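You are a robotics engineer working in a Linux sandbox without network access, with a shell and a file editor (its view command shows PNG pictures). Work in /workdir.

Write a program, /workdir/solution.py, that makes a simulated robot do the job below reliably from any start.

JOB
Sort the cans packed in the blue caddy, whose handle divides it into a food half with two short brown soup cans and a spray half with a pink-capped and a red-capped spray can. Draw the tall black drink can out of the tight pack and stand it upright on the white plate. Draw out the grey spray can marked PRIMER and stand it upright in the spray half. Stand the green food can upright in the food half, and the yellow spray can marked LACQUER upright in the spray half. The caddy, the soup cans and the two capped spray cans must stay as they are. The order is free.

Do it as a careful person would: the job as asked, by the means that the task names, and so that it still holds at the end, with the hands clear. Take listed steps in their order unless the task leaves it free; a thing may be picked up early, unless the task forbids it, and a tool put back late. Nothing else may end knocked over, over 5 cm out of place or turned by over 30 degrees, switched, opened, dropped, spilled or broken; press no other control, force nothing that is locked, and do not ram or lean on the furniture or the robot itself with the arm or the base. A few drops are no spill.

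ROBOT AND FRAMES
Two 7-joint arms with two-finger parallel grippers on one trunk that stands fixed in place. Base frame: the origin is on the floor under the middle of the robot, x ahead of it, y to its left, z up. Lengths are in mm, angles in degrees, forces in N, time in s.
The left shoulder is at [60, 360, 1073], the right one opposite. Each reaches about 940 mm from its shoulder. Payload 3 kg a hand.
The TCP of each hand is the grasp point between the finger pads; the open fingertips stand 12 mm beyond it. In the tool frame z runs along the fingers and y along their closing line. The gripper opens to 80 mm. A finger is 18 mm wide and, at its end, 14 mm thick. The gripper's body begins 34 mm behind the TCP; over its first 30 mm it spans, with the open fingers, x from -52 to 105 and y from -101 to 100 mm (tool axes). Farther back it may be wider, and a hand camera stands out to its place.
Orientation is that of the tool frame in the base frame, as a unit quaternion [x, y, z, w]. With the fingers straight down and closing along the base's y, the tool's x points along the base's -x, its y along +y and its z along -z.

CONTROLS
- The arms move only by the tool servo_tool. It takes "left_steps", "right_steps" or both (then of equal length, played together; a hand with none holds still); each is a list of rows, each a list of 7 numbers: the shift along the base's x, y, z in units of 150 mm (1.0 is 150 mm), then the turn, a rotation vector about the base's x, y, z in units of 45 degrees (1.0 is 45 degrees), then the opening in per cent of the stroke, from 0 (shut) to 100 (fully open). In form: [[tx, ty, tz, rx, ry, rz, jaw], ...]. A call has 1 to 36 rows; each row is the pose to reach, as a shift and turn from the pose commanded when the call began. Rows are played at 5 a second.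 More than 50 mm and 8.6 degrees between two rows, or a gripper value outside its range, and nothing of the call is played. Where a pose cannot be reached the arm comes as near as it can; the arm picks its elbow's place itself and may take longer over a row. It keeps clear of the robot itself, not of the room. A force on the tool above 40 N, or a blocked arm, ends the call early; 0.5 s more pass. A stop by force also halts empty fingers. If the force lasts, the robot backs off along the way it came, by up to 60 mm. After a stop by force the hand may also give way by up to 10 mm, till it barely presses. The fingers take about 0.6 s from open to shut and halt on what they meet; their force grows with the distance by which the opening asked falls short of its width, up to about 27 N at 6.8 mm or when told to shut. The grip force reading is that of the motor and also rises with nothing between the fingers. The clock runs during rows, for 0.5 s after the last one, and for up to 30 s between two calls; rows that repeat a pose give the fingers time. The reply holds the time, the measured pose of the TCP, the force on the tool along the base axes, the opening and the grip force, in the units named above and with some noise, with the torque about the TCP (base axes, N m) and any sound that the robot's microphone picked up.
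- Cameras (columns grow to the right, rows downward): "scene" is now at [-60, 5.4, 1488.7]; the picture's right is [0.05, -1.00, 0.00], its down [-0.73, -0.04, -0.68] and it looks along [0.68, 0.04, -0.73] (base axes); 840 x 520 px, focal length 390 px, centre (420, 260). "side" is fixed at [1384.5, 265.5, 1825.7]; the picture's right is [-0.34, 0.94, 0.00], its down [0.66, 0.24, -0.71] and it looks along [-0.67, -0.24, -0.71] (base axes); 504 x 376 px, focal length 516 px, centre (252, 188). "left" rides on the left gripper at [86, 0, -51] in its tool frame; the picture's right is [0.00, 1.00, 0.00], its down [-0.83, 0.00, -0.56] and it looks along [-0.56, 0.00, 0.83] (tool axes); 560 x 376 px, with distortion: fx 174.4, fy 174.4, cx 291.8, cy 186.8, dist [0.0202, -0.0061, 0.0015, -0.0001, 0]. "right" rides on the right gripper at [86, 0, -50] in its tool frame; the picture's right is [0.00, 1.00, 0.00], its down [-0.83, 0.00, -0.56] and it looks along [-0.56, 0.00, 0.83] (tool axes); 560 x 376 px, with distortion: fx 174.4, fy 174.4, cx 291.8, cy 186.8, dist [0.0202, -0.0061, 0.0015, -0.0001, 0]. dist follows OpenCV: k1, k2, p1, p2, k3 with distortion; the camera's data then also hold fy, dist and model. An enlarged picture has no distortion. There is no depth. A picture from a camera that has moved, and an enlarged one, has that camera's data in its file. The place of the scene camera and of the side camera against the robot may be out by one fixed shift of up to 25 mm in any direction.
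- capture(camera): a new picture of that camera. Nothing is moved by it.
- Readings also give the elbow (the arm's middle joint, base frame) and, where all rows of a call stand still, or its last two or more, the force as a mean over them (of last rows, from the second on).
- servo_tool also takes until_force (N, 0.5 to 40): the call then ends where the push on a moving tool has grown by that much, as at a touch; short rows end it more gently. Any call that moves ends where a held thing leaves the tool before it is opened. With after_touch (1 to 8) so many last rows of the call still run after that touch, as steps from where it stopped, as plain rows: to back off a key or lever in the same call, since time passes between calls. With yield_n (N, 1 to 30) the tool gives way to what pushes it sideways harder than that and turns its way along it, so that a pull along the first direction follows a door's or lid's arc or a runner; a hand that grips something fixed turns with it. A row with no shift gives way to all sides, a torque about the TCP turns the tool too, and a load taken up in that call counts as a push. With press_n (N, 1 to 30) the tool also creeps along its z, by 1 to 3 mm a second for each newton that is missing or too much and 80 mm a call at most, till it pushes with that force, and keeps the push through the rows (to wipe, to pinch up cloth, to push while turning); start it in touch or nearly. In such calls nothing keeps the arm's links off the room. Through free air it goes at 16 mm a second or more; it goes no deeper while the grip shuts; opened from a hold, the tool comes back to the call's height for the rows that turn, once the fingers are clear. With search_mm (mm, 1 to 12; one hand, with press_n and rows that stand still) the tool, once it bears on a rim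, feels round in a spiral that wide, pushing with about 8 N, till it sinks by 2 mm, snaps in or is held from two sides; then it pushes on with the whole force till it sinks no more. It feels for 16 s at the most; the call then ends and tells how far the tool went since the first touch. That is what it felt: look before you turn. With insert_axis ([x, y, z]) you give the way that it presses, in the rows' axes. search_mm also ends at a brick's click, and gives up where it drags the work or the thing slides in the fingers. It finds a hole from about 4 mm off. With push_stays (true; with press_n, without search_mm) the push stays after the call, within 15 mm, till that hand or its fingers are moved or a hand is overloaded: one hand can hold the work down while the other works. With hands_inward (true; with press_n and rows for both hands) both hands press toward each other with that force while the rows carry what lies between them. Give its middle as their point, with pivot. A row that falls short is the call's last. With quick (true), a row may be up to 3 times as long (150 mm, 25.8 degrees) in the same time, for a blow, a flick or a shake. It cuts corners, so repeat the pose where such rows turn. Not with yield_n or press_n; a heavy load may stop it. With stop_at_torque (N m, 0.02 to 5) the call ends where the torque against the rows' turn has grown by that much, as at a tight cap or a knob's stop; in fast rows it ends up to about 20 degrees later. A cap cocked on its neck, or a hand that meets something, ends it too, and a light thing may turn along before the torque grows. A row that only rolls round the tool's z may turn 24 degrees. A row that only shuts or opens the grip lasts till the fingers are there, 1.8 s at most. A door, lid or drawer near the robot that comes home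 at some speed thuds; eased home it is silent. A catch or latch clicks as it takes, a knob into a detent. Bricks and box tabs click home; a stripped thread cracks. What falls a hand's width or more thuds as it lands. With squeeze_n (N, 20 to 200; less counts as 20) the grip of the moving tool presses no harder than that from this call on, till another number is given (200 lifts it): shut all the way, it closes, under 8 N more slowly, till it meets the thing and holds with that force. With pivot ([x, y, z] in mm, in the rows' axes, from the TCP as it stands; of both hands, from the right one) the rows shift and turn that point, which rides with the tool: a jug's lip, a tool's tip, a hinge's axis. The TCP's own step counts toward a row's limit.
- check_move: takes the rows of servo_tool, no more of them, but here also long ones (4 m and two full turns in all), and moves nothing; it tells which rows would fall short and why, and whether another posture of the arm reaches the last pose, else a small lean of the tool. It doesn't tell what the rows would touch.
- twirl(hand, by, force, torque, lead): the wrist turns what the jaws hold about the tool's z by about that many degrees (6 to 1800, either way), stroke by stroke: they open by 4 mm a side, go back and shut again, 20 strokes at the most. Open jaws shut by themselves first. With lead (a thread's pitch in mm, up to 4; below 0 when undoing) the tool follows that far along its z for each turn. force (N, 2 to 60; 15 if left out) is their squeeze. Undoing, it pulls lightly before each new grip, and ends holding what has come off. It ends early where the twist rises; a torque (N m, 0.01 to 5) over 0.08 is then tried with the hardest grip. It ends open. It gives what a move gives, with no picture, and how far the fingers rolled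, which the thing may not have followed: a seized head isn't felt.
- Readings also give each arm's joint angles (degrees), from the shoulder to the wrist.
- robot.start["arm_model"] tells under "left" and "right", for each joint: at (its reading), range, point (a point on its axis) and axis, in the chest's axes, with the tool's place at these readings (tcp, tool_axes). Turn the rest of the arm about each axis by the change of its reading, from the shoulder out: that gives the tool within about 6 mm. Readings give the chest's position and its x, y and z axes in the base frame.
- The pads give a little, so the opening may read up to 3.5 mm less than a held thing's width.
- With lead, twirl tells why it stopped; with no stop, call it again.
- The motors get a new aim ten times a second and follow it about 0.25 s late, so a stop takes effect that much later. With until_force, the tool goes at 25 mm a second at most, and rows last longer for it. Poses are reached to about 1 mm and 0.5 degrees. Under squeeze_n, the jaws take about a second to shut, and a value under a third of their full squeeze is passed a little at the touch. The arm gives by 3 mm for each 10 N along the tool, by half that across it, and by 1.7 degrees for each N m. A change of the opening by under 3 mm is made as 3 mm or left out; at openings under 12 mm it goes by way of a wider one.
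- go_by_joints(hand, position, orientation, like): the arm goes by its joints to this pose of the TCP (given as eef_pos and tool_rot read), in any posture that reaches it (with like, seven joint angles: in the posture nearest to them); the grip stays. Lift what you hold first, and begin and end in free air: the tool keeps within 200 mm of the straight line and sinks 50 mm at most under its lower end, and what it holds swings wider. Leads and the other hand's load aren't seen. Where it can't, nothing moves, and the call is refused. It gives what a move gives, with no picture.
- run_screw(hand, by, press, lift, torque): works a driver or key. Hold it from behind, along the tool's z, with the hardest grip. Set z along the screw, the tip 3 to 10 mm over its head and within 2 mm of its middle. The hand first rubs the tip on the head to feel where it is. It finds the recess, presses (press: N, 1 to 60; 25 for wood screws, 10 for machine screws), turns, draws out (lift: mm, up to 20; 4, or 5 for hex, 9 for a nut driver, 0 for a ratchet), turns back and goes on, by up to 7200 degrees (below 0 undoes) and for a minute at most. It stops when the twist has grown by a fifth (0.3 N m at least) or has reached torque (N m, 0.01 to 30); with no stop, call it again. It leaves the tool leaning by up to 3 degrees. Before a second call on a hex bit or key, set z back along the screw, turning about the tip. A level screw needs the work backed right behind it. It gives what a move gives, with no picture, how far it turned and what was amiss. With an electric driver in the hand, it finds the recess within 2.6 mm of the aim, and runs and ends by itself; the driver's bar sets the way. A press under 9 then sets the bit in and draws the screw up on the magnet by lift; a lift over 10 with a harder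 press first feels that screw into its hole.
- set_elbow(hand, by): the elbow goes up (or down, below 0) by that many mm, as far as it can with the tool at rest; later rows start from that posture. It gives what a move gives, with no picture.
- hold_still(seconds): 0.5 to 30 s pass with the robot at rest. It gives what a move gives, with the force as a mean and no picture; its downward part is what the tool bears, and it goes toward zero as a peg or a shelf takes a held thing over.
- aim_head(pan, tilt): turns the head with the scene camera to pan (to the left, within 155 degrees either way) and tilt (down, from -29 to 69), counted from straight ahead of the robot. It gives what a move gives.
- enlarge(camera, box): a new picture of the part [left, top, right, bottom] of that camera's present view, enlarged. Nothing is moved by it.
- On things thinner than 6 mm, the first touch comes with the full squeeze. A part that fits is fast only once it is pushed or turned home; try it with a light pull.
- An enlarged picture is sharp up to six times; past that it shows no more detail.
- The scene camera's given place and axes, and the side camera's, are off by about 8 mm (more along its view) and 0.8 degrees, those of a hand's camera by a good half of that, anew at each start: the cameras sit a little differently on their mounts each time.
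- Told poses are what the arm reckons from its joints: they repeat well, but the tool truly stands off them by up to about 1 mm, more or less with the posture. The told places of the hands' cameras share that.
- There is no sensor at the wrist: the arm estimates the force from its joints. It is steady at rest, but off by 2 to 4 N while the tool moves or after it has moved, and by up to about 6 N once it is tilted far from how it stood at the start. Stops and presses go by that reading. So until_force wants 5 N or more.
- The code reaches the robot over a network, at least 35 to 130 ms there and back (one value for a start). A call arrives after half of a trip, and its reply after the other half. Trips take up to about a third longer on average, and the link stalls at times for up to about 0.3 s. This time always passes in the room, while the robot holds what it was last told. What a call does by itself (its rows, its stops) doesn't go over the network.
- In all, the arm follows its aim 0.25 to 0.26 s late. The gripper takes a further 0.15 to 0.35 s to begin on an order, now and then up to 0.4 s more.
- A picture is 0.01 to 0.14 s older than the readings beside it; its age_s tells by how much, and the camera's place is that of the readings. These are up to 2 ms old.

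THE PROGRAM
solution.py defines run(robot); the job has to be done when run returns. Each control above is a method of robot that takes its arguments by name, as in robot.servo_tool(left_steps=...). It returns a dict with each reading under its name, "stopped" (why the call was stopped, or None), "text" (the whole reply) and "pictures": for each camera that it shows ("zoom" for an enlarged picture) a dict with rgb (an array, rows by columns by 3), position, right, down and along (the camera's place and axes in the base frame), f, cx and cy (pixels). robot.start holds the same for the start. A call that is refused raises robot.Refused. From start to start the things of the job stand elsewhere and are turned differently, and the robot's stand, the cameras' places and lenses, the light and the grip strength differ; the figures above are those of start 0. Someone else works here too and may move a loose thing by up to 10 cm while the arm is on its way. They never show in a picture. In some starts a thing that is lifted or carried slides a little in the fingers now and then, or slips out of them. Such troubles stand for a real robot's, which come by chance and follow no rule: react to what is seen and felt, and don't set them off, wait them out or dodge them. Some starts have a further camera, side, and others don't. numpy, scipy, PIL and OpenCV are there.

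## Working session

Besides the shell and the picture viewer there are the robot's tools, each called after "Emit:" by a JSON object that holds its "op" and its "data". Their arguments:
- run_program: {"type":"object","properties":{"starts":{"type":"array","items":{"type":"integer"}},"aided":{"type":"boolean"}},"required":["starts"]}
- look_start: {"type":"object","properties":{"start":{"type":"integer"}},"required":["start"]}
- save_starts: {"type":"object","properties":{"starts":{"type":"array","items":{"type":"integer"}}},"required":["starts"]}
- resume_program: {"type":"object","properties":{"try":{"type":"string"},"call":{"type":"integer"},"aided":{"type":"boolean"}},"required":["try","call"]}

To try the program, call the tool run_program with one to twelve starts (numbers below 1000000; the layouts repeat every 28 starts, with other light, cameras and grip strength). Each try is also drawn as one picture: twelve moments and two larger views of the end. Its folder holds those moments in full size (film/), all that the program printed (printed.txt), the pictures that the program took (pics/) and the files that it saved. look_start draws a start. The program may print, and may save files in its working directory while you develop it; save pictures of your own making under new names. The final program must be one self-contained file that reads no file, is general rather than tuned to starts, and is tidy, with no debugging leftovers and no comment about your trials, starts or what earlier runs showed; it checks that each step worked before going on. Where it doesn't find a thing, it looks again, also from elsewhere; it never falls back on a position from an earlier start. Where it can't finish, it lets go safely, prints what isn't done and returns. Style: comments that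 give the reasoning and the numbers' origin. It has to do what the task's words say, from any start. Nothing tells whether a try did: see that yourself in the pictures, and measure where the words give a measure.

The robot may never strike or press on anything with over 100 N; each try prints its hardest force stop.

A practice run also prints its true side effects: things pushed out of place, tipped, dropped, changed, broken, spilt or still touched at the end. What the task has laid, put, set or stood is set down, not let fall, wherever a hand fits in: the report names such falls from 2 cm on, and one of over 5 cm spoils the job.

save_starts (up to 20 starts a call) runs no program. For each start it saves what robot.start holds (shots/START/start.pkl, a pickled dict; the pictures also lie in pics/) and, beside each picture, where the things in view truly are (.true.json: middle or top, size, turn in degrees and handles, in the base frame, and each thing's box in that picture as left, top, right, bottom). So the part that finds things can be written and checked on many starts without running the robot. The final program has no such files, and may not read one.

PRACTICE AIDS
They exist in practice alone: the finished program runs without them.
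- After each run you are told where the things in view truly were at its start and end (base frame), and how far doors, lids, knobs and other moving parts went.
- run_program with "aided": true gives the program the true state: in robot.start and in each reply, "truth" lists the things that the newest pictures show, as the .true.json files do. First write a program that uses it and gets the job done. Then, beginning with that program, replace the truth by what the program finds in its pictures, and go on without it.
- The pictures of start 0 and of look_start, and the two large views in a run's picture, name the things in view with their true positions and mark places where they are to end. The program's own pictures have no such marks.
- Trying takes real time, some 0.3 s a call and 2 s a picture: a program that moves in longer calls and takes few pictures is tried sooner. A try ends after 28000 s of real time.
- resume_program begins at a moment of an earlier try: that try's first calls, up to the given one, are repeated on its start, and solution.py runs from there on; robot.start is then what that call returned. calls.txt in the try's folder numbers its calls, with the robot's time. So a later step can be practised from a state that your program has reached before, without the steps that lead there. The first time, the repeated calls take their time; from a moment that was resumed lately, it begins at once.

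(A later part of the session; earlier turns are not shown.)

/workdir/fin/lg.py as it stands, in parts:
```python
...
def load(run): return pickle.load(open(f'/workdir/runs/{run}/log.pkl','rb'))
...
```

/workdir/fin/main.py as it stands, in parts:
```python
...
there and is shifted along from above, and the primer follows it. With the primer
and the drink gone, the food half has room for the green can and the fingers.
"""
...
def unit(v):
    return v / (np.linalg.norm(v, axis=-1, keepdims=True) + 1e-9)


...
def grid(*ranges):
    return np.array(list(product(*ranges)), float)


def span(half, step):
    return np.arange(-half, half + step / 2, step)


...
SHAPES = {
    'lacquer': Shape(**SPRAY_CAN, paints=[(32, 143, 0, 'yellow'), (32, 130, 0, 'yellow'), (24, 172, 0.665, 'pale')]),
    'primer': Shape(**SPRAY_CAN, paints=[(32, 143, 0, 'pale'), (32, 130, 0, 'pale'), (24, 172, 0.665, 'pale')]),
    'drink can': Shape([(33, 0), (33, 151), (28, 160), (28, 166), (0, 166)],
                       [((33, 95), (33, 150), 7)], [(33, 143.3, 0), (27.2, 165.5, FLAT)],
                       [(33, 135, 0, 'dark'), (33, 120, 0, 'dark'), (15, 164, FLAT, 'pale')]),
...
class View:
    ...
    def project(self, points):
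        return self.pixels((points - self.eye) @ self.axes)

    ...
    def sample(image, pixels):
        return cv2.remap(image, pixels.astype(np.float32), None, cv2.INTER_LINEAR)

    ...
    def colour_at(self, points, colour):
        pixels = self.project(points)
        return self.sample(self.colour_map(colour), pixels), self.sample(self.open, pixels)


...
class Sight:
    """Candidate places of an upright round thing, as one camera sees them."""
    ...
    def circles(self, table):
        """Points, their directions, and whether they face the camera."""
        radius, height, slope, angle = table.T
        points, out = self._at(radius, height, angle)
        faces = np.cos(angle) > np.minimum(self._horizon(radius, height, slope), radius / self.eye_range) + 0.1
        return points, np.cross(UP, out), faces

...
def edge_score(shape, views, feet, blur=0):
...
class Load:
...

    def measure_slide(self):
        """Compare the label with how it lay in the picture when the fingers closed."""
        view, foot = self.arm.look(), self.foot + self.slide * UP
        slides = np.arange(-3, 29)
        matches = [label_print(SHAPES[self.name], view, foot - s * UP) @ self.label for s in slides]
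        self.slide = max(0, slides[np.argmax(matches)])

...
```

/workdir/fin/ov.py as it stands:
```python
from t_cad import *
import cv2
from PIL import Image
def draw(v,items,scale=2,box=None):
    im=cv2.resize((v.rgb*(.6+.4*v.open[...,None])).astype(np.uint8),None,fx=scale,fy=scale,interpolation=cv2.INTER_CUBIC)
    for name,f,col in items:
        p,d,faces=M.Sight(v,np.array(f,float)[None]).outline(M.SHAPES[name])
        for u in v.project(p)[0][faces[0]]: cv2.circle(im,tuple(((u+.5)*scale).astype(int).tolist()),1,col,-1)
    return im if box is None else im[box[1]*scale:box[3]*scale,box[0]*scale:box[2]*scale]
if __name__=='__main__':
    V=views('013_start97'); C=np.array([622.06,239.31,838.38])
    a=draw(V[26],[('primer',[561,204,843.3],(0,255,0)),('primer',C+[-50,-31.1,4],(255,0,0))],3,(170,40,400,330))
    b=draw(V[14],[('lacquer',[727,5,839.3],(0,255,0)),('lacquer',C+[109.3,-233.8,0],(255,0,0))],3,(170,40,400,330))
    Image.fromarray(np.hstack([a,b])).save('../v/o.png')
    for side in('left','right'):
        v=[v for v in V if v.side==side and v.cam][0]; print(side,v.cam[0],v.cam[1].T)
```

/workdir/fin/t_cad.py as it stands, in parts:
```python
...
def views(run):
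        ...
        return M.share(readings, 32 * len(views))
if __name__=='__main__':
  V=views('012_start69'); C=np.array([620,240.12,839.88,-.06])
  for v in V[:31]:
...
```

```bash
cd /workdir/fin; cat > t_sl.py <<'EOF'
from t_cad import *
from PIL import Image
GR={'lacquer':M.SPRAY_GRIP,'primer':M.SPRAY_GRIP,'drink can':M.DRINK_GRIP,'green can':M.FOOD_GRIP}
def pairs():
    out=[]
    for run in('012_start69','012_start75','013_start103','013_start89','013_start97'):
        L=load(run); V=views(run); k=-1; ref=None
        for l in L:
            if l[0]=='view': k+=1
            if l[0]=='take': ref=k
            if l[0]=='measure_slide': out.append((run,l[1][0],V[ref],V[k],l[1][1]))
    return out
def foot(v,n):
    g=GR[n]; return v.tool[0]+g.beyond*v.tool[1][:,2]-g.height*M.UP
def strip(shape,view,f,lo,hi,ang=36):
    heights = shape.profile[1, 1] + np.arange(lo, hi)
    table = M.grid([shape.radius], heights, [0], np.radians(M.span(ang, 4)))
    points = M.Sight(view, f[None]).circles(table)[0].reshape(len(heights), -1, 3)
    return view.sample(view.rgb, view.project(points))
def lp(shape,view,f,lo,hi):
    s=M.cv2.GaussianBlur(np.log(strip(shape,view,f,lo,hi)+20),(0,0),1)
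    return M.unit(np.tanh(8*np.diff(s,axis=0)).ravel())
if __name__=='__main__':
    P=pairs(); ims=[]
    for run,n,a,b,s in P:
        sh=M.SHAPES[n]; o=f'{run[4:]} {n[:5]} v{a.no}/{b.no} was {s}: '
        for lo,hi in((-90,11),(-30,11),(-20,20),(-15,25)):
            for sim in(0,12):
                ref=lp(sh,a,foot(a,n)+sim*M.UP,lo,hi); G=np.arange(-20,29)
                sc=np.array([lp(sh,b,foot(b,n)-g*M.UP,lo,hi)@ref for g in G]); bb=G[sc.argmax()]
                o+=f'{bb} {sc.max():.2f}/{sc[abs(G-bb)>4].max():.2f} '
            o+='| '
        print(o)
        ims+= [strip(sh,v,foot(v,n),-90,40)[::-1] for v in(a,b)]+[np.zeros((130,3,3))]
    Image.fromarray(M.cv2.resize(np.hstack(ims).astype(np.uint8),None,fx=2,fy=4)).save('../v/o.png')
EOF
python3 t_sl.py
```

```text
start69 lacqu v13/14 was 0: 0 0.98/0.11 -12 0.99/0.16 | 0 0.99/0.16 -12 0.99/0.19 | 0 0.99/0.18 -12 0.99/0.12 | 0 0.99/0.16 -12 0.99/0.12 | 
start69 lacqu v13/15 was 0: 0 0.92/0.14 -12 0.94/0.22 | 0 0.93/0.20 -12 0.94/0.27 | 0 0.93/0.25 -12 0.95/0.19 | 0 0.95/0.24 -12 0.94/0.18 | 
start69 prime v29/30 was 0: 0 0.93/0.29 -12 0.96/0.29 | 0 0.98/0.19 -12 0.99/0.21 | 0 0.99/0.17 -12 0.99/0.20 | 0 0.99/0.19 -12 0.99/0.18 | 
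start69 prime v29/31 was 0: 0 0.90/0.24 -12 0.94/0.30 | 0 0.96/0.22 -12 0.97/0.22 | 0 0.96/0.19 -12 0.97/0.19 | 0 0.97/0.19 -12 0.97/0.17 | 
start69 prime v35/36 was 0: 0 0.70/0.15 -12 0.82/0.25 | 0 0.99/0.18 -12 1.00/0.12 | 0 0.99/0.16 -12 1.00/0.20 | 0 1.00/0.14 -12 1.00/0.18 | 
start69 prime v35/37 was 0: 0 0.67/0.17 -12 0.80/0.20 | 0 0.95/0.20 -12 0.96/0.16 | 0 0.94/0.17 -12 0.96/0.16 | 0 0.96/0.16 -12 0.96/0.19 | 
start69 prime v41/42 was 0: 0 0.65/0.09 -12 0.78/0.31 | 0 0.99/0.11 -12 1.00/0.18 | 0 0.99/0.09 -12 1.00/0.17 | 0 1.00/0.09 -12 1.00/0.21 | 
start69 prime v41/43 was 0: 0 0.67/0.08 -12 0.79/0.16 | 0 0.96/0.12 -12 0.96/0.15 | 0 0.95/0.10 -12 0.97/0.15 | 0 0.97/0.10 -12 0.97/0.19 | 
start103 lacqu v15/16 was 0: 0 0.99/0.16 -12 0.99/0.19 | 0 1.00/0.17 -12 1.00/0.24 | 0 1.00/0.24 -12 1.00/0.43 | 0 1.00/0.22 -12 1.00/0.44 | 
start103 lacqu v15/17 was 0: 0 0.94/0.20 -12 0.95/0.24 | 0 0.99/0.18 -12 0.99/0.26 | 0 0.99/0.25 -12 1.00/0.46 | 0 0.99/0.25 -12 1.00/0.47 | 
start103 prime v27/28 was 0: 0 0.66/0.26 -12 0.89/0.21 | 0 0.98/0.10 -12 0.97/0.09 | 0 0.96/0.10 -12 0.99/0.17 | 0 0.96/0.12 -12 0.99/0.37 | 
start103 prime v27/29 was 0: 0 0.64/0.22 -12 0.84/0.17 | 0 0.90/0.11 -12 0.87/0.12 | 0 0.87/0.11 -12 0.95/0.15 | 0 0.86/0.13 -12 0.95/0.32 | 
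start103 drink v34/35 was 0: 0 0.81/0.58 -12 0.87/0.52 | 0 0.97/0.49 -12 0.93/0.26 | 0 0.93/0.35 -12 0.93/0.28 | 0 0.92/0.24 -12 0.92/0.35 | 
start103 drink v34/36 was 0: 0 0.80/0.55 -12 0.87/0.51 | 0 0.95/0.47 -12 0.93/0.29 | 0 0.93/0.35 -12 0.94/0.30 | 0 0.93/0.23 -12 0.93/0.39 | 
start103 green v42/43 was 28: 28 0.32/0.30 -12 0.50/0.21 | 0 0.45/0.30 -12 0.68/0.20 | 0 0.60/0.17 -12 0.85/0.22 | 0 0.76/0.23 -12 0.94/0.22 | 
start103 green v66/67 was 0: 0 1.00/0.22 -12 0.99/0.20 | 0 1.00/0.43 -12 0.98/0.46 | 0 0.98/0.41 -12 0.98/0.55 | 0 0.98/0.31 -12 0.98/0.55 | 
start103 green v66/68 was 0: 0 0.99/0.23 -12 0.94/0.18 | 0 0.98/0.42 -12 0.88/0.47 | 0 0.86/0.40 -12 0.88/0.55 | 0 0.89/0.32 -12 0.88/0.54 | 
start89 lacqu v15/16 was 0: 0 0.97/0.34 -12 0.99/0.30 | 0 0.99/0.42 -12 1.00/0.40 | 0 0.99/0.41 -12 1.00/0.33 | 0 1.00/0.41 -12 1.00/0.29 | 
start89 lacqu v15/17 was 0: 0 0.93/0.34 -12 0.95/0.33 | 0 0.94/0.42 -12 0.97/0.45 | 0 0.97/0.46 -12 0.97/0.36 | 0 0.97/0.44 -12 0.97/0.32 | 
start89 prime v39/40 was 0: 0 0.88/0.31 -12 0.93/0.19 | 0 0.96/0.32 -12 0.98/0.26 | 0 0.98/0.28 -12 0.99/0.27 | 0 0.98/0.38 -12 0.99/0.22 | 
start89 prime v39/41 was 0: 0 0.86/0.26 -12 0.92/0.19 | 0 0.93/0.30 -12 0.97/0.22 | 0 0.97/0.24 -12 0.97/0.31 | 0 0.97/0.32 -12 0.99/0.21 | 
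start89 drink v46/47 was 0: 0 0.85/0.54 -12 0.91/0.51 | 0 0.93/0.34 -12 0.92/0.30 | 0 0.92/0.34 -12 0.91/0.42 | 0 0.92/0.37 -12 0.89/0.41 | 
start89 drink v46/48 was 0: 0 0.84/0.51 -12 0.90/0.52 | 0 0.89/0.38 -12 0.92/0.27 | 0 0.90/0.38 -12 0.90/0.38 | 0 0.92/0.40 -12 0.89/0.39 | 
start89 green v54/55 was 0: 0 0.49/0.25 -12 0.62/0.24 | 0 0.69/0.24 -12 0.82/0.31 | 0 0.78/0.27 -12 0.91/0.28 | 0 0.84/0.27 -12 0.95/0.29 | 
start89 green v54/56 was 0: 0 0.45/0.20 -12 0.52/0.24 | 0 0.63/0.33 -12 0.67/0.31 | 0 0.61/0.32 -12 0.78/0.30 | 0 0.71/0.29 -12 0.82/0.31 | 
start97 lacqu v15/16 was 0: 0 0.97/0.26 -12 0.98/0.08 | 0 0.99/0.30 -12 0.99/0.10 | 0 0.99/0.22 -12 0.99/0.44 | 0 0.99/0.34 -12 1.00/0.42 | 
start97 lacqu v15/17 was 0: 0 0.95/0.34 -12 0.90/0.14 | 0 0.98/0.36 -12 0.91/0.13 | 0 0.92/0.30 -12 0.95/0.47 | 0 0.93/0.32 -12 0.95/0.44 | 
```

View /workdir/v/o.png

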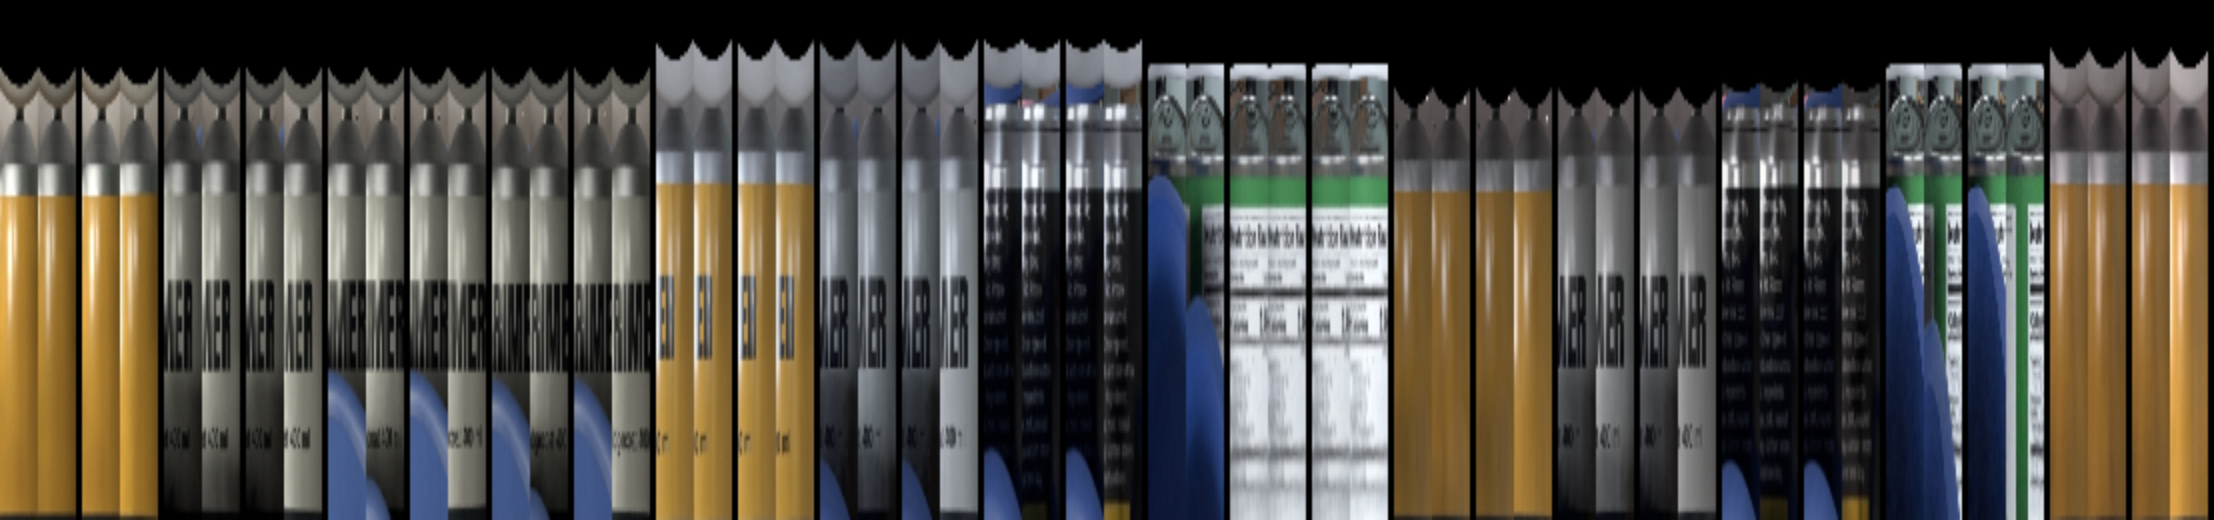

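```bash
cd /workdir/dev2; cat h2.py; ls ../runs/008_start19 ../runs/009_start19 ../runs/010_start19 ../runs/007_start3; grep -i "slid\|slip" ../runs/0*/printed.txt | head -20
```

```text
from p1 import *
import p1,pickle,time,sys
N={'primer':'primer spray can','lacquer':'lacquer spray can','drink':'drink can','green':'can of green lentils','plate':'side plate'}
def load(run,mode='tool'):
    L=pickle.load(open(f'../runs/{run}/log.pkl','rb'))
    for side in('left','right'):
        S=[l for l in L if l['side']==side]; C=[l for l in S if l['tag']=='cal']
        if not S: continue
        for l in S: l['v']=View(l['pic'])
        v=C[0]['v']; e,sc=align_on_fingers([l['v'] for l in C],(C[0]['p'],C[0]['R']))
        eye=C[0]['R'].T@(v.eye+v.axes@e[:3]-C[0]['p']); axes=C[0]['R'].T@v.axes@turn('z',e[3])
        for l in S:
            v=l['v']
            if mode=='tool': v.eye=l['p']+l['R']@eye; v.axes=l['R']@axes
            else: v.eye=v.eye+v.axes@e[:3]; v.axes=v.axes@turn('z',e[3])
            w=l['w']/2
            for s in(-1,1):
                for part in([(x,s*(w+y),z) for x in(-9,9) for y in(-.5,15) for z in(-6,12)],[(x,s*(w+y),z) for x in(-10,10) for y,z in((8,-5),(17,-5),(11,-23),(27,-22),(11,-34),(27,-34))]):
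                    cv2.fillConvexPoly(v.open,cv2.convexHull(v.project(np.array(part)@l['R'].T+l['p']).round().astype(np.int32)),0)
            v.open[int(v.project(l['p']+l['R']@[15,0,-33])[1]):]=0
            v.open=cv2.erode(v.open,np.ones((5,5)),borderValue=0)
    return L
def tr(l,n):
    t=[t for t in l['truth'] if t['name']==N[n]]
    if t: t=t[0]; return np.array([*t['centre'][:2],t['foot_top_z'][0]+.3])
def cad(L): return np.array([[*t['centre'][:2],839.3,0] for l in L for t in l['truth'] if t['name']=='carry caddy'][0])
def caddy_pts(poses,pts): return pts@turn('z',poses[:,3:]).transpose(0,2,1)+poses[:,None,:3]
def rim_score(views,poses,blur,lines=None):
    P,T=along_lines(lines,10); R=turn('z',poses[:,3:]).transpose(0,2,1)
    return share([v.edges_at(P@R+poses[:,None,:3],T@R,blur) for v in views],20*len(views))
if __name__=='__main__':
  for mode in('tool','cam'):
    print(mode)
    for run in('006_start0','008_start5','008_start13'):
        L=load(run,mode); c=cad(L)
        for name,S in(('left',L[:6]),('right',L[6:12]),('all',L[:12])):
            V=[l['v'] for l in S]
            b,sc=climb(lambda p:rim_score(V,p,2),c+[3,-3,3,.5],(3,3,3,1),2); b,sc=climb(lambda p:rim_score(V,p,0),b,(1,1,1,.3),3)
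            o=f'{run} {name} caddy {(b-c).round(1)} {sc:.2f} '
            for n in N:
                f=[tr(l,n) for l in L[:12] if tr(l,n) is not None][0]
                b,sc=climb(lambda p:edge_score(SHAPES[n],V,p,blur=1.5),f,(2,2,2),1); b,sc=climb(lambda p:edge_score(SHAPES[n],V,p),b,(1,1,1),3)
                o+=f'{n[:3]} {(b-f).round(1)} {sc:.2f}/{paint_score(SHAPES[n],V,b[None])[0]:.2f} '
            print(o)
../runs/007_start3:
calls.txt
film
film.png
log.pkl
pics
printed.txt
solution.py

../runs/008_start19:
calls.txt
film
film.png
pics
printed.txt
solution.py

../runs/009_start19:
calls.txt
film
film.png
pics
printed.txt
solution.py

../runs/010_start19:
calls.txt
film
film.png
pics
printed.txt
solution.py
../runs/003_start9/printed.txt:[{'name': 'drink can', 'centre': [562.0, 226.0, 926.0], 'size': [66.0, 66.0, 166.0], 'yaw': -90.0, 'tilt': 0, 'foot_top_z': [843.0, 1009.0]}, {'name': 'side plate', 'centre': [600.0, -245.0, 849.0], 'size': [200.0, 197.0, 20.0], 'yaw': -102.0, 'tilt': 0, 'foot_top_z': [839.0, 859.0]}, {'name': 'primer spray can', 'centre': [561.0, 154.0, 934.0], 'size': [64.0, 64.0, 182.0], 'yaw': -90.0, 'tilt': 0, 'foot_top_z': [843.0, 1025.0]}, {'name': 'caddy', 'top': [679.0, 189.0, 844.0], 'size': [316.0, 99.0], 'yaw': -90.0}, {'name': 'can of green lentils', 'centre': [552.0, -70.0, 894.0], 'size': [75.0, 75.0, 110.0], 'yaw': -168.0, 'tilt': 0, 'foot_top_z': [839.0, 949.0]}, {'name': 'lacquer spray can', 'centre': [690.0, -60.0, 930.0], 'size': [64.0, 64.0, 182.0], 'yaw': -90.0, 'tilt': 0, 'foot_top_z': [839.0, 1021.0]}, {'name': 'lid', 'centre': [672.0, 306.0, 1035.0], 'size': [57.0, 57.0, 52.0], 'yaw': -90.0, 'tilt': 4, 'foot_top_z': [1006.0, 1064.0]}, {'name': 'lacquer can button', 'centre': [690.0, -60.0, 1032.0], 'handles': [[690.0, -60.0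, 1039.0]], 'moves': 'slides', 'axis': [0.0, 0.0, -1.0], 'now': -0.0, 'shut_open': [0.0, 4.0]}, {'name': 'lid', 'centre': [678.0, 239.0, 997.0], 'size': [66.0, 66.0, 46.0], 'yaw': -90.0, 'tilt': 0, 'foot_top_z': [974.0, 1020.0]}, {'name': 'primer can button', 'centre': [561.0, 154.0, 1037.0], 'handles': [[561.0, 154.0, 1043.0]], 'moves': 'slides', 'axis': [0.01, 0.0, -1.0], 'now': -0.0, 'shut_open': [0.0, 4.0]}, {'name': 'air freshener can', 'centre': [677.0, 308.0, 943.0], 'size': [57.0, 57.0, 195.0], 'yaw': -90.0, 'tilt': 4, 'foot_top_z': [843.0, 1043.0]}, {'name': 'penetrating oil can', 'centre': [679.0, 239.0, 925.0], 'size': [66.0, 66.0, 162.0], 'yaw': -90.0, 'tilt': 0, 'foot_top_z': [844.0, 1006.0]}, {'name': 'can of soup', 'centre': [562.0, 303.0, 898.0], 'size': [75.0, 75.0, 110.0], 'yaw': -90.0, 'tilt': 0, 'foot_top_z': [843.0, 953.0]}, {'name': 'carry caddy', 'centre': [620.0, 190.0, 945.0], 'size': [360.0, 260.0, 210.0], 'yaw': -90.0, 'tilt': 0, 'foot_top_z': [839.0, 1050.0], 'handles': [[620.0, 190.0, 1038.0]]}, {'name': 'can of soup', 'centre': [561.0, 77.0, 898.0], 'size': [75.0, 75.0, 110.0], 'yaw': -90.0, 'tilt': 0, 'foot_top_z': [843.0, 953.0]}, {'name': 'hard hat', 'centre': [955.0, 250.0, 911.0], 'size': [190.0, 235.0, 146.0], 'yaw': -60.0, 'tilt': 0, 'foot_top_z': [838.0, 983.0]}]
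../runs/003_start9/printed.txt:{'stopped': None, 'text': 'left hand would fall short: row 2 (row 2: the arm is stretched; short by 293.0 mm and 0.0 degrees; no clear posture reaches the last pose from here)', 'left hand would fall short': 'row 2 (row 2: the arm is stretched; short by 293.0 mm and 0.0 degrees; no clear posture reaches the last pose from here)', 'truth': [{'name': 'drink can', 'centre': [562.0, 226.0, 926.0], 'size': [66.0, 66.0, 166.0], 'yaw': -90.0, 'tilt': 0, 'foot_top_z': [843.0, 1009.0]}, {'name': 'side plate', 'centre': [600.0, -245.0, 849.0], 'size': [200.0, 197.0, 20.0], 'yaw': -102.0, 'tilt': 0, 'foot_top_z': [839.0, 859.0]}, {'name': 'primer spray can', 'centre': [561.0, 154.0, 934.0], 'size': [64.0, 64.0, 182.0], 'yaw': -90.0, 'tilt': 0, 'foot_top_z': [843.0, 1025.0]}, {'name': 'caddy', 'top': [679.0, 189.0, 844.0], 'size': [316.0, 99.0], 'yaw': -90.0}, {'name': 'can of green lentils', 'centre': [552.0, -70.0, 894.0], 'size': [75.0, 75.0, 110.0], 'yaw': -168.0, 'tilt': 0, 'foot_top_z': [839.0, 949.0]}, {'name': 'lacquer spray can', 'centre': [690.0, -60.0, 930.0], 'size': [64.0, 64.0, 182.0], 'yaw': -90.0, 'tilt': 0, 'foot_top_z': [839.0, 1021.0]}, {'name': 'lid', 'centre': [672.0, 306.0, 1035.0], 'size': [57.0, 57.0, 52.0], 'yaw': -90.0, 'tilt': 4, 'foot_top_z': [1006.0, 1064.0]}, {'name': 'lacquer can button', 'centre': [690.0, -60.0, 1032.0], 'handles': [[690.0, -60.0, 1039.0]], 'moves': 'slides', 'axis': [0.0, 0.0, -1.0], 'now': -0.0, 'shut_open': [0.0, 4.0]}, {'name': 'lid', 'centre': [678.0, 239.0, 997.0], 'size': [66.0, 66.0, 46.0], 'yaw': -90.0, 'tilt': 0, 'foot_top_z': [974.0, 1020.0]}, {'name': 'primer can button', 'centre': [561.0, 154.0, 1037.0], 'handles': [[561.0, 154.0, 1043.0]], 'moves': 'slides', 'axis': [0.01, 0.0, -1.0], 'now':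 -0.0, 'shut_open': [0.0, 4.0]}, {'name': 'air freshener can', 'centre': [677.0, 308.0, 943.0], 'size': [57.0, 57.0, 195.0], 'yaw': -90.0, 'tilt': 4, 'foot_top_z': [843.0, 1043.0]}, {'name': 'penetrating oil can', 'centre': [679.0, 239.0, 925.0], 'size': [66.0, 66.0, 162.0], 'yaw': -90.0, 'tilt': 0, 'foot_top_z': [844.0, 1006.0]}, {'name': 'can of soup', 'centre': [562.0, 303.0, 898.0], 'size': [75.0, 75.0, 110.0], 'yaw': -90.0, 'tilt': 0, 'foot_top_z': [843.0, 953.0]}, {'name': 'carry caddy', 'centre': [620.0, 190.0, 945.0], 'size': [360.0, 260.0, 210.0], 'yaw': -90.0, 'tilt': 0, 'foot_top_z': [839.0, 1050.0], 'handles': [[620.0, 190.0, 1038.0]]}, {'name': 'can of soup', 'centre': [561.0, 77.0, 898.0], 'size': [75.0, 75.0, 110.0], 'yaw': -90.0, 'tilt': 0, 'foot_top_z': [843.0, 953.0]}], 'pictures': {}}
../runs/013_start103/printed.txt:green can: the green can slid in the fingers
```

```bash
cd /workdir/fin; cat > t_sl2.py <<'EOF'
from t_sl import *
def arc(shape,view,f,lo,hi,ang=36):
    p=shape.profile; run=np.r_[0,np.cumsum(np.linalg.norm(np.diff(p,axis=0),axis=1))]
    way=run[1]+np.arange(lo,hi); r,h=np.interp(way,run,p[:,0]),np.interp(way,run,p[:,1])
    A=np.radians(M.span(ang,4)); table=np.array([(a,b,0,c) for a,b in zip(r,h) for c in A])
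    points=M.Sight(view,f[None]).circles(table)[0].reshape(len(way),-1,3)
    return view.sample(view.rgb,view.project(points))
def ap(shape,view,f,lo,hi):
    s=M.cv2.GaussianBlur(np.log(arc(shape,view,f,lo,hi)+20),(0,0),1)
    return M.unit(np.tanh(8*np.diff(s,axis=0)).ravel())
VS={}
for run,n,a,b,s in pairs():
    V=VS.setdefault(run,None) or views(run); VS[run]=V
    sh=M.SHAPES[n]; o=f'{run[4:]} {n[:5]} v{a.no}/{b.no}: '
    for fn,lo,hi in((lp,-15,6),(lp,-15,25),(ap,-15,10),(ap,-15,20),(ap,-25,20)):
        ref=fn(sh,a,foot(a,n),lo,hi); G=np.arange(-20,29)
        for v,f in((b,foot(b,n)),(V[a.no-1],foot(a,n))):
            sc=np.array([fn(sh,v,f-g*M.UP,lo,hi)@ref for g in G]); bb=G[sc.argmax()]
            o+=f'{bb} {sc.max():.2f}/{sc[abs(G-bb)>4].max():.2f} '
        o+='| '
    if b.no==a.no+1: print(o)
EOF
python3 t_sl2.py
```

```text
start69 lacqu v13/14: 0 0.99/0.36 -1 0.77/0.08 | 0 0.99/0.16 0 0.52/0.19 | 0 0.99/0.35 -1 0.78/0.10 | 0 0.99/0.22 -1 0.74/0.06 | 0 0.99/0.17 -1 0.72/0.08 | 
start69 prime v29/30: 0 0.99/0.42 -1 0.67/0.21 | 0 0.99/0.19 -15 0.32/0.16 | 0 0.99/0.47 -1 0.68/0.23 | 0 0.99/0.32 -2 0.66/0.10 | 0 0.99/0.27 -2 0.65/0.09 | 
start69 prime v35/36: 0 1.00/0.49 -2 0.69/0.07 | 0 1.00/0.14 -14 0.25/0.23 | 0 1.00/0.48 -2 0.71/0.08 | 0 1.00/0.30 -2 0.66/0.13 | 0 0.99/0.25 -2 0.65/0.11 | 
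start69 prime v41/42: 0 0.99/0.37 -2 0.66/0.06 | 0 1.00/0.09 -14 0.32/0.24 | 0 0.99/0.42 -2 0.69/0.06 | 0 1.00/0.21 -2 0.56/0.14 | 0 0.99/0.17 -2 0.55/0.12 | 
start103 lacqu v15/16: 0 1.00/0.28 2 0.83/0.62 | 0 1.00/0.22 2 0.53/0.21 | 0 1.00/0.35 2 0.84/0.52 | 0 1.00/0.36 2 0.83/0.34 | 0 1.00/0.27 2 0.80/0.33 | 
start103 prime v27/28: 0 0.99/0.64 0 0.78/0.18 | 0 0.96/0.12 0 0.52/0.04 | 0 0.99/0.58 0 0.77/0.18 | 0 0.99/0.28 0 0.77/0.18 | 0 0.99/0.17 0 0.76/0.16 | 
start103 drink v34/35: 0 0.99/0.46 1 0.56/0.45 | 0 0.92/0.24 0 0.33/0.24 | 0 0.99/0.41 1 0.59/0.47 | 0 0.97/0.39 1 0.43/0.39 | 0 0.97/0.47 1 0.51/0.42 | 
start103 green v42/43: 0 0.45/0.35 26 0.48/0.28 | 0 0.76/0.23 4 0.22/0.20 | 0 0.61/0.36 26 0.49/0.42 | 0 0.63/0.34 25 0.46/0.30 | 0 0.55/0.29 25 0.45/0.27 | 
start103 green v66/67: 0 1.00/0.49 -1 0.88/0.55 | 0 0.98/0.31 -1 0.62/0.28 | 0 0.99/0.51 0 0.85/0.55 | 0 0.98/0.45 0 0.69/0.41 | 0 0.99/0.48 0 0.75/0.48 | 
start89 lacqu v15/16: 0 0.99/0.51 0 0.71/0.31 | 0 1.00/0.41 15 0.34/0.33 | 0 0.99/0.53 0 0.71/0.32 | 0 0.99/0.52 0 0.71/0.29 | 0 0.99/0.48 0 0.68/0.31 | 
start89 prime v39/40: 0 0.95/0.47 -2 0.71/0.26 | 0 0.98/0.38 12 0.43/0.17 | 0 0.95/0.45 -1 0.71/0.30 | 0 0.95/0.44 -1 0.70/0.27 | 0 0.95/0.44 -1 0.68/0.25 | 
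start89 drink v46/47: 0 0.98/0.54 1 0.51/0.47 | 0 0.92/0.37 1 0.32/0.29 | 0 0.98/0.51 1 0.51/0.42 | 0 0.97/0.37 28 0.45/0.40 | 0 0.96/0.36 1 0.47/0.43 | 
start89 green v54/55: 0 0.70/0.40 -1 0.59/0.37 | 0 0.84/0.27 -1 0.39/0.14 | 0 0.77/0.40 0 0.59/0.33 | 0 0.80/0.26 1 0.41/0.24 | 0 0.77/0.27 0 0.40/0.23 | 
start97 lacqu v15/16: 0 0.99/0.50 2 0.81/0.56 | 0 0.99/0.34 1 0.65/0.42 | 0 0.99/0.47 2 0.85/0.48 | 0 0.99/0.15 2 0.83/0.28 | 0 0.98/0.14 2 0.82/0.24 | 
```

```bash
cd /workdir/fin; cat > t_sl3.py <<'EOF'
from t_sl import *
def ap(shape,view,f,lo,hi,mask=True):
    p=shape.profile; run=np.r_[0,np.cumsum(np.linalg.norm(np.diff(p,axis=0),axis=1))]
    way=run[1]+np.arange(lo,hi); r,h=np.interp(way,run,p[:,0]),np.interp(way,run,p[:,1])
    A=np.radians(M.span(36,4)); table=np.array([(a,b,0,c) for a,b in zip(r,h) for c in A])
    points=M.Sight(view,f[None]).circles(table)[0].reshape(len(way),-1,3)
    s=M.cv2.GaussianBlur(np.log(view.sample(view.rgb,view.project(points))+20),(0,0),1)
    clear=view.colour_at(points,'blue')[0][1:]<0.02
    return M.unit((np.tanh(8*np.diff(s,axis=0))*(clear[...,None] if mask else 1)).ravel())
VS={}
for run,n,a,b,s in pairs():
    V=VS.setdefault(run,None) or views(run); VS[run]=V
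    sh=M.SHAPES[n]; o=f'{run[4:]} {n[:5]} v{a.no}/{b.no}: '
    for fn,lo,hi in((ap,-15,20),(ap,-25,20),(ap,-60,20)):
        ref=fn(sh,a,foot(a,n),lo,hi); G=np.arange(-20,29)
        for v,f in((b,foot(b,n)),(V[a.no-1],foot(a,n))):
            sc=np.array([fn(sh,v,f-g*M.UP,lo,hi)@ref for g in G]); bb=G[sc.argmax()]
            o+=f'{bb} {sc.max():.2f}/{sc[abs(G-bb)>4].max():.2f} '
        o+='| '
    if b.no==a.no+1 or n=='green can': print(o)
EOF
python3 t_sl3.py; python3 lg.py 013_start103 | grep -n "green\|survey" | head -40
```

```text
start69 lacqu v13/14: 0 0.99/0.22 -1 0.74/0.06 | 0 0.99/0.17 -1 0.72/0.08 | 0 0.98/0.17 -1 0.70/0.11 | 
start69 prime v29/30: 0 0.99/0.32 -2 0.66/0.10 | 0 0.99/0.27 -2 0.65/0.08 | 0 0.95/0.22 -1 0.84/0.30 | 
start69 prime v35/36: 0 1.00/0.30 -2 0.66/0.12 | 0 0.99/0.25 -2 0.65/0.10 | 0 0.93/0.19 -1 0.80/0.26 | 
start69 prime v41/42: 0 1.00/0.21 -2 0.56/0.13 | 0 0.99/0.17 -2 0.55/0.11 | 0 0.94/0.10 -1 0.77/0.16 | 
start103 lacqu v15/16: 0 1.00/0.36 2 0.83/0.34 | 0 1.00/0.27 2 0.80/0.33 | 0 0.99/0.21 2 0.80/0.20 | 
start103 prime v27/28: 0 0.99/0.28 0 0.77/0.18 | 0 0.99/0.17 0 0.76/0.16 | 0 0.80/0.23 0 0.66/0.22 | 
start103 drink v34/35: 0 0.92/0.34 1 0.49/0.36 | 0 0.93/0.37 1 0.51/0.38 | 0 0.84/0.34 1 0.47/0.37 | 
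start103 green v42/43: 0 0.69/0.32 25 0.44/0.31 | 0 0.59/0.27 25 0.44/0.30 | 0 0.52/0.26 25 0.44/0.29 | 
start103 green v66/67: 0 0.98/0.45 0 0.69/0.41 | 0 0.99/0.48 0 0.75/0.48 | 0 0.99/0.31 0 0.77/0.33 | 
start103 green v66/68: 0 0.95/0.45 0 0.69/0.41 | 0 0.96/0.48 0 0.75/0.48 | 0 0.98/0.33 0 0.77/0.33 | 
start89 lacqu v15/16: 0 0.99/0.52 0 0.71/0.29 | 0 0.99/0.48 0 0.68/0.31 | 0 0.98/0.41 0 0.65/0.31 | 
start89 prime v39/40: 0 0.95/0.44 -1 0.70/0.27 | 0 0.95/0.44 -1 0.68/0.26 | 0 0.90/0.25 0 0.81/0.36 | 
start89 drink v46/47: 0 0.94/0.39 1 0.47/0.40 | 0 0.93/0.32 1 0.52/0.44 | 0 0.90/0.51 1 0.63/0.58 | 
start89 green v54/55: 0 0.86/0.27 1 0.41/0.26 | 0 0.82/0.32 0 0.43/0.27 | 0 0.69/0.27 0 0.39/0.26 | 
start89 green v54/56: 0 0.81/0.23 1 0.41/0.26 | 0 0.79/0.24 0 0.43/0.27 | 0 0.68/0.21 0 0.39/0.26 | 
start97 lacqu v15/16: 0 0.99/0.15 2 0.83/0.28 | 0 0.98/0.14 2 0.82/0.24 | 0 0.98/0.15 2 0.80/0.26 | 
9:48 see green v8 [ -35.6 -236. ] 0.61/0.38
11:48 survey [671.12 140.19 838.94  -0.19]
13:62 see green v12 [ -37.1 -238.3] 0.64/0.53
52:212 see green v38 [  26.2 -296.8] 0.35/0.29
53:222 see green v39 [ -35.6 -235.3] 0.59/0.41
55:222 choose_yaw ('green can', -76, 17.2)
56:225 see green v40 [ -34.9 -237.5] 0.64/0.36
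57:227 see green v41 [ -36.  -235.6] 0.66/0.45
58:234 take ('green can', 74.8, 30.8)
59:235 measure_slide ('green can', 28, 74.8)
60:236 feel_down ('green can', -8.2)
68:266 see green v48 [ -33.5 -249.6] 0.60/0.38
70:266 survey [672.06 140.12 838.44  -0.38]
71:283 see green v52 [ -33.5 -249.2] 0.55/0.42
73:283 choose_yaw ('green can', -68, 18.4)
74:286 see green v53 [ -33.5 -249.2] 0.66/0.43
75:288 see green v54 [ -66.5 -314.8] 0.71/0.40
83:315 see green v59 [ -66.8 -313.3] 0.63/0.27
85:315 survey [672.06 140.06 838.44  -0.38]
86:332 see green v63 [ -66.8 -311.5] 0.56/0.38
88:332 choose_yaw ('green can', -40, 45.1)
89:334 see green v64 [ -68.3 -310.7] 0.61/0.52
90:336 see green v65 [ -66.8 -312.6] 0.70/0.42
91:343 take ('green can', 74.8, 29.5)
92:344 measure_slide ('green can', 0, 74.8)
93:344 route ('green can', 150)
94:346 measure_slide ('green can', 0, 74.8)
95:355 feel_down ('green can', -0.1)
96:361 see green v69 [-63.6   1.5] 0.73/0.33
104:385 see green v70 [-63.7   2. ] 0.84/0.51
106:385 survey [672.25 140.19 838.81  -0.38]
```

```bash
cd /workdir/fin; cat > t_v.py <<'EOF'
from t_sl import *
from ov import draw
V=views('013_start103'); f=foot(V[42],'green can')
ims=[draw(V[k],[('green can',f if k<43 else foot(V[k],'green can'),(255,0,0))],2,(130,20,450,376)) for k in(41,42,43)]
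Image.fromarray(np.hstack(ims)).save('../v/o.png')
EOF
python3 t_v.py
```

```text
(no output)
```

View /workdir/v/o.png

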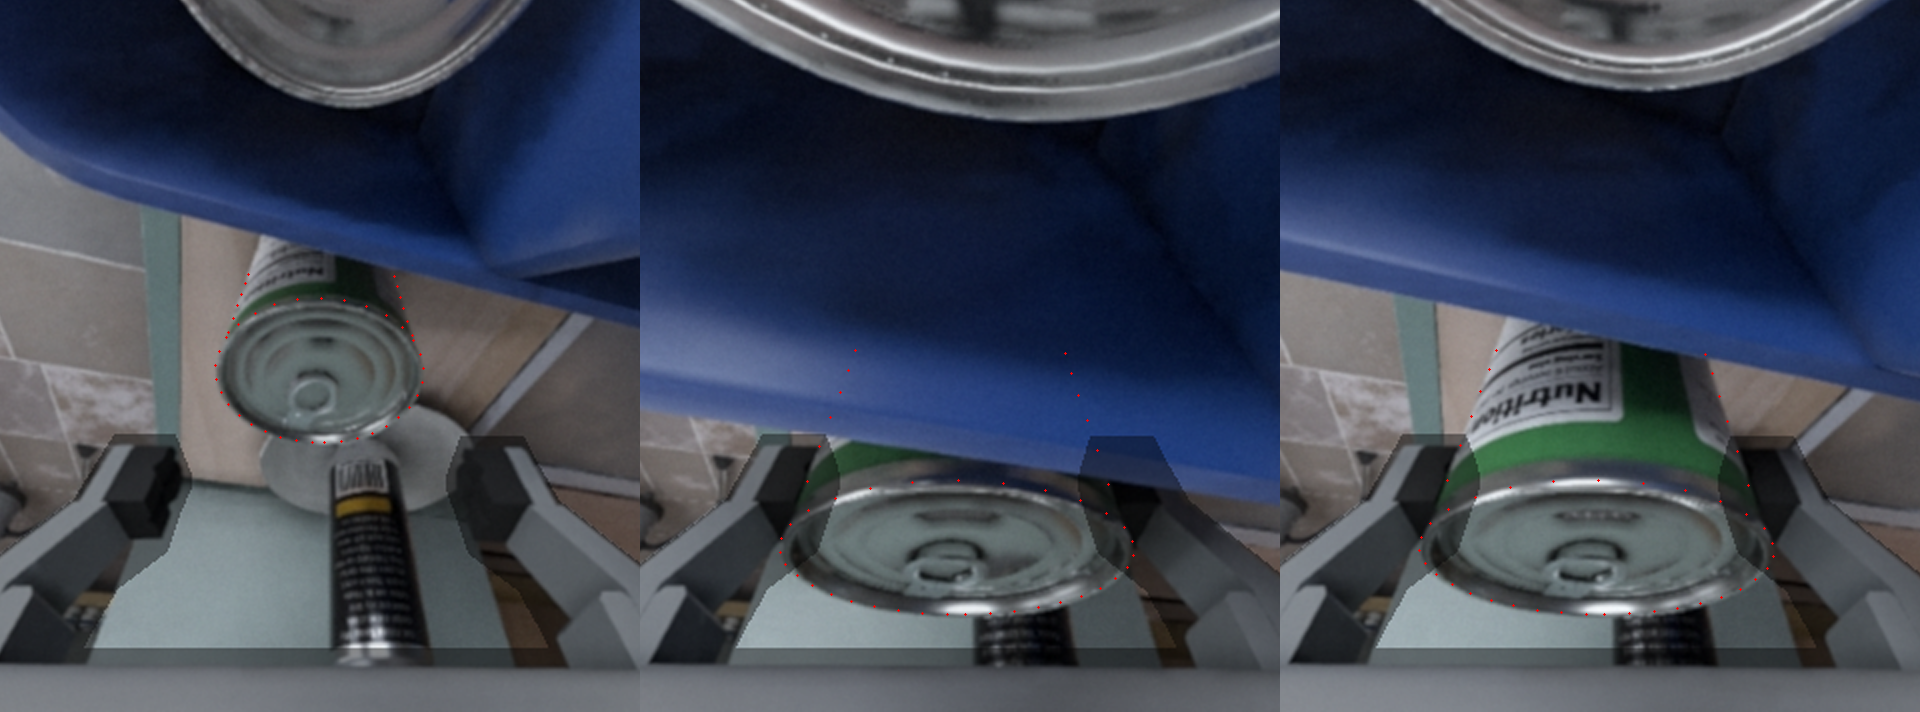

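```bash
cd /workdir/fin; cat > t_sl4.py <<'EOF'
from t_sl import *
exec(open('t_sl3.py').read().split('VS={}')[0].split('\n',1)[1])
VS={}
for run,n,a,b,s in pairs():
    V=VS.setdefault(run,None) or views(run); VS[run]=V
    sh=M.SHAPES[n]; o=f'{run[4:]} {n[:5]} v{a.no}/{b.no}: '
    ref=ap(sh,a,foot(a,n),-15,20,False); G=np.arange(-20,29)
    for v,f in((b,foot(b,n)),(V[a.no-1],foot(a,n))):
        s1=np.array([ap(sh,v,f-g*M.UP,-15,20,False)@ref for g in G]); s2=M.edge_score(sh,[v],f-G[:,None]*M.UP,0); s3=M.edge_score(sh,[v],f-G[:,None]*M.UP,1.5)
        for sc in(s2,s3,s1+s2):
            bb=G[sc.argmax()]; o+=f'{bb} {sc.max():.2f}/{sc[abs(G-bb)>4].max():.2f}  '
        o+='| '
    if b.no==a.no+1 or n=='green can': print(o)
EOF
python3 t_sl4.py
```

```text
start69 lacqu v13/14: 1 0.54/0.35  1 0.44/0.29  1 1.33/0.40  | 1 0.56/0.29  1 0.41/0.20  0 1.26/0.36  | 
start69 prime v29/30: 1 0.39/0.33  1 0.34/0.27  0 1.37/0.48  | 0 0.47/0.29  0 0.33/0.21  -1 1.04/0.40  | 
start69 prime v35/36: 1 0.39/0.29  1 0.34/0.23  0 1.32/0.41  | 0 0.46/0.27  0 0.32/0.21  -1 0.96/0.44  | 
start69 prime v41/42: 2 0.45/0.29  2 0.35/0.22  0 1.15/0.39  | 1 0.48/0.28  1 0.33/0.20  0 0.83/0.51  | 
start103 lacqu v15/16: -2 0.45/0.30  -2 0.38/0.24  0 1.16/0.33  | 0 0.50/0.21  0 0.37/0.18  1 1.05/0.48  | 
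start103 prime v27/28: 0 0.43/0.29  0 0.34/0.22  0 1.42/0.49  | 0 0.48/0.26  0 0.30/0.18  0 1.25/0.33  | 
start103 drink v34/35: 0 0.47/0.39  0 0.35/0.31  0 1.45/0.76  | 0 0.53/0.33  0 0.38/0.26  1 0.94/0.63  | 
start103 green v42/43: 0 0.61/0.37  0 0.52/0.31  0 1.24/0.49  | 0 0.52/0.42  0 0.41/0.36  0 0.76/0.64  | 
start103 green v66/67: 0 0.55/0.44  -1 0.47/0.44  0 1.53/0.85  | 0 0.52/0.42  0 0.41/0.37  0 1.21/0.74  | 
start103 green v66/68: 0 0.60/0.47  0 0.49/0.39  0 1.54/0.84  | 0 0.52/0.42  0 0.41/0.37  0 1.21/0.74  | 
start89 lacqu v15/16: 0 0.42/0.33  0 0.36/0.27  0 1.41/0.70  | 0 0.52/0.30  0 0.39/0.22  0 1.22/0.45  | 
start89 prime v39/40: -1 0.29/0.25  -1 0.28/0.24  0 1.15/0.58  | -1 0.44/0.26  -1 0.29/0.19  -1 1.14/0.42  | 
start89 drink v46/47: -1 0.42/0.39  -1 0.35/0.32  0 1.23/0.66  | 0 0.55/0.32  0 0.38/0.25  1 0.83/0.61  | 
start89 green v54/55: 0 0.59/0.38  0 0.48/0.32  0 1.39/0.48  | 0 0.51/0.43  1 0.41/0.37  1 0.90/0.54  | 
start89 green v54/56: 0 0.55/0.44  0 0.46/0.37  0 1.31/0.55  | 0 0.51/0.43  1 0.41/0.37  1 0.90/0.54  | 
start97 lacqu v15/16: -2 0.43/0.25  -2 0.38/0.24  0 1.12/0.29  | -1 0.54/0.27  -1 0.40/0.22  1 1.02/0.42  | 
```

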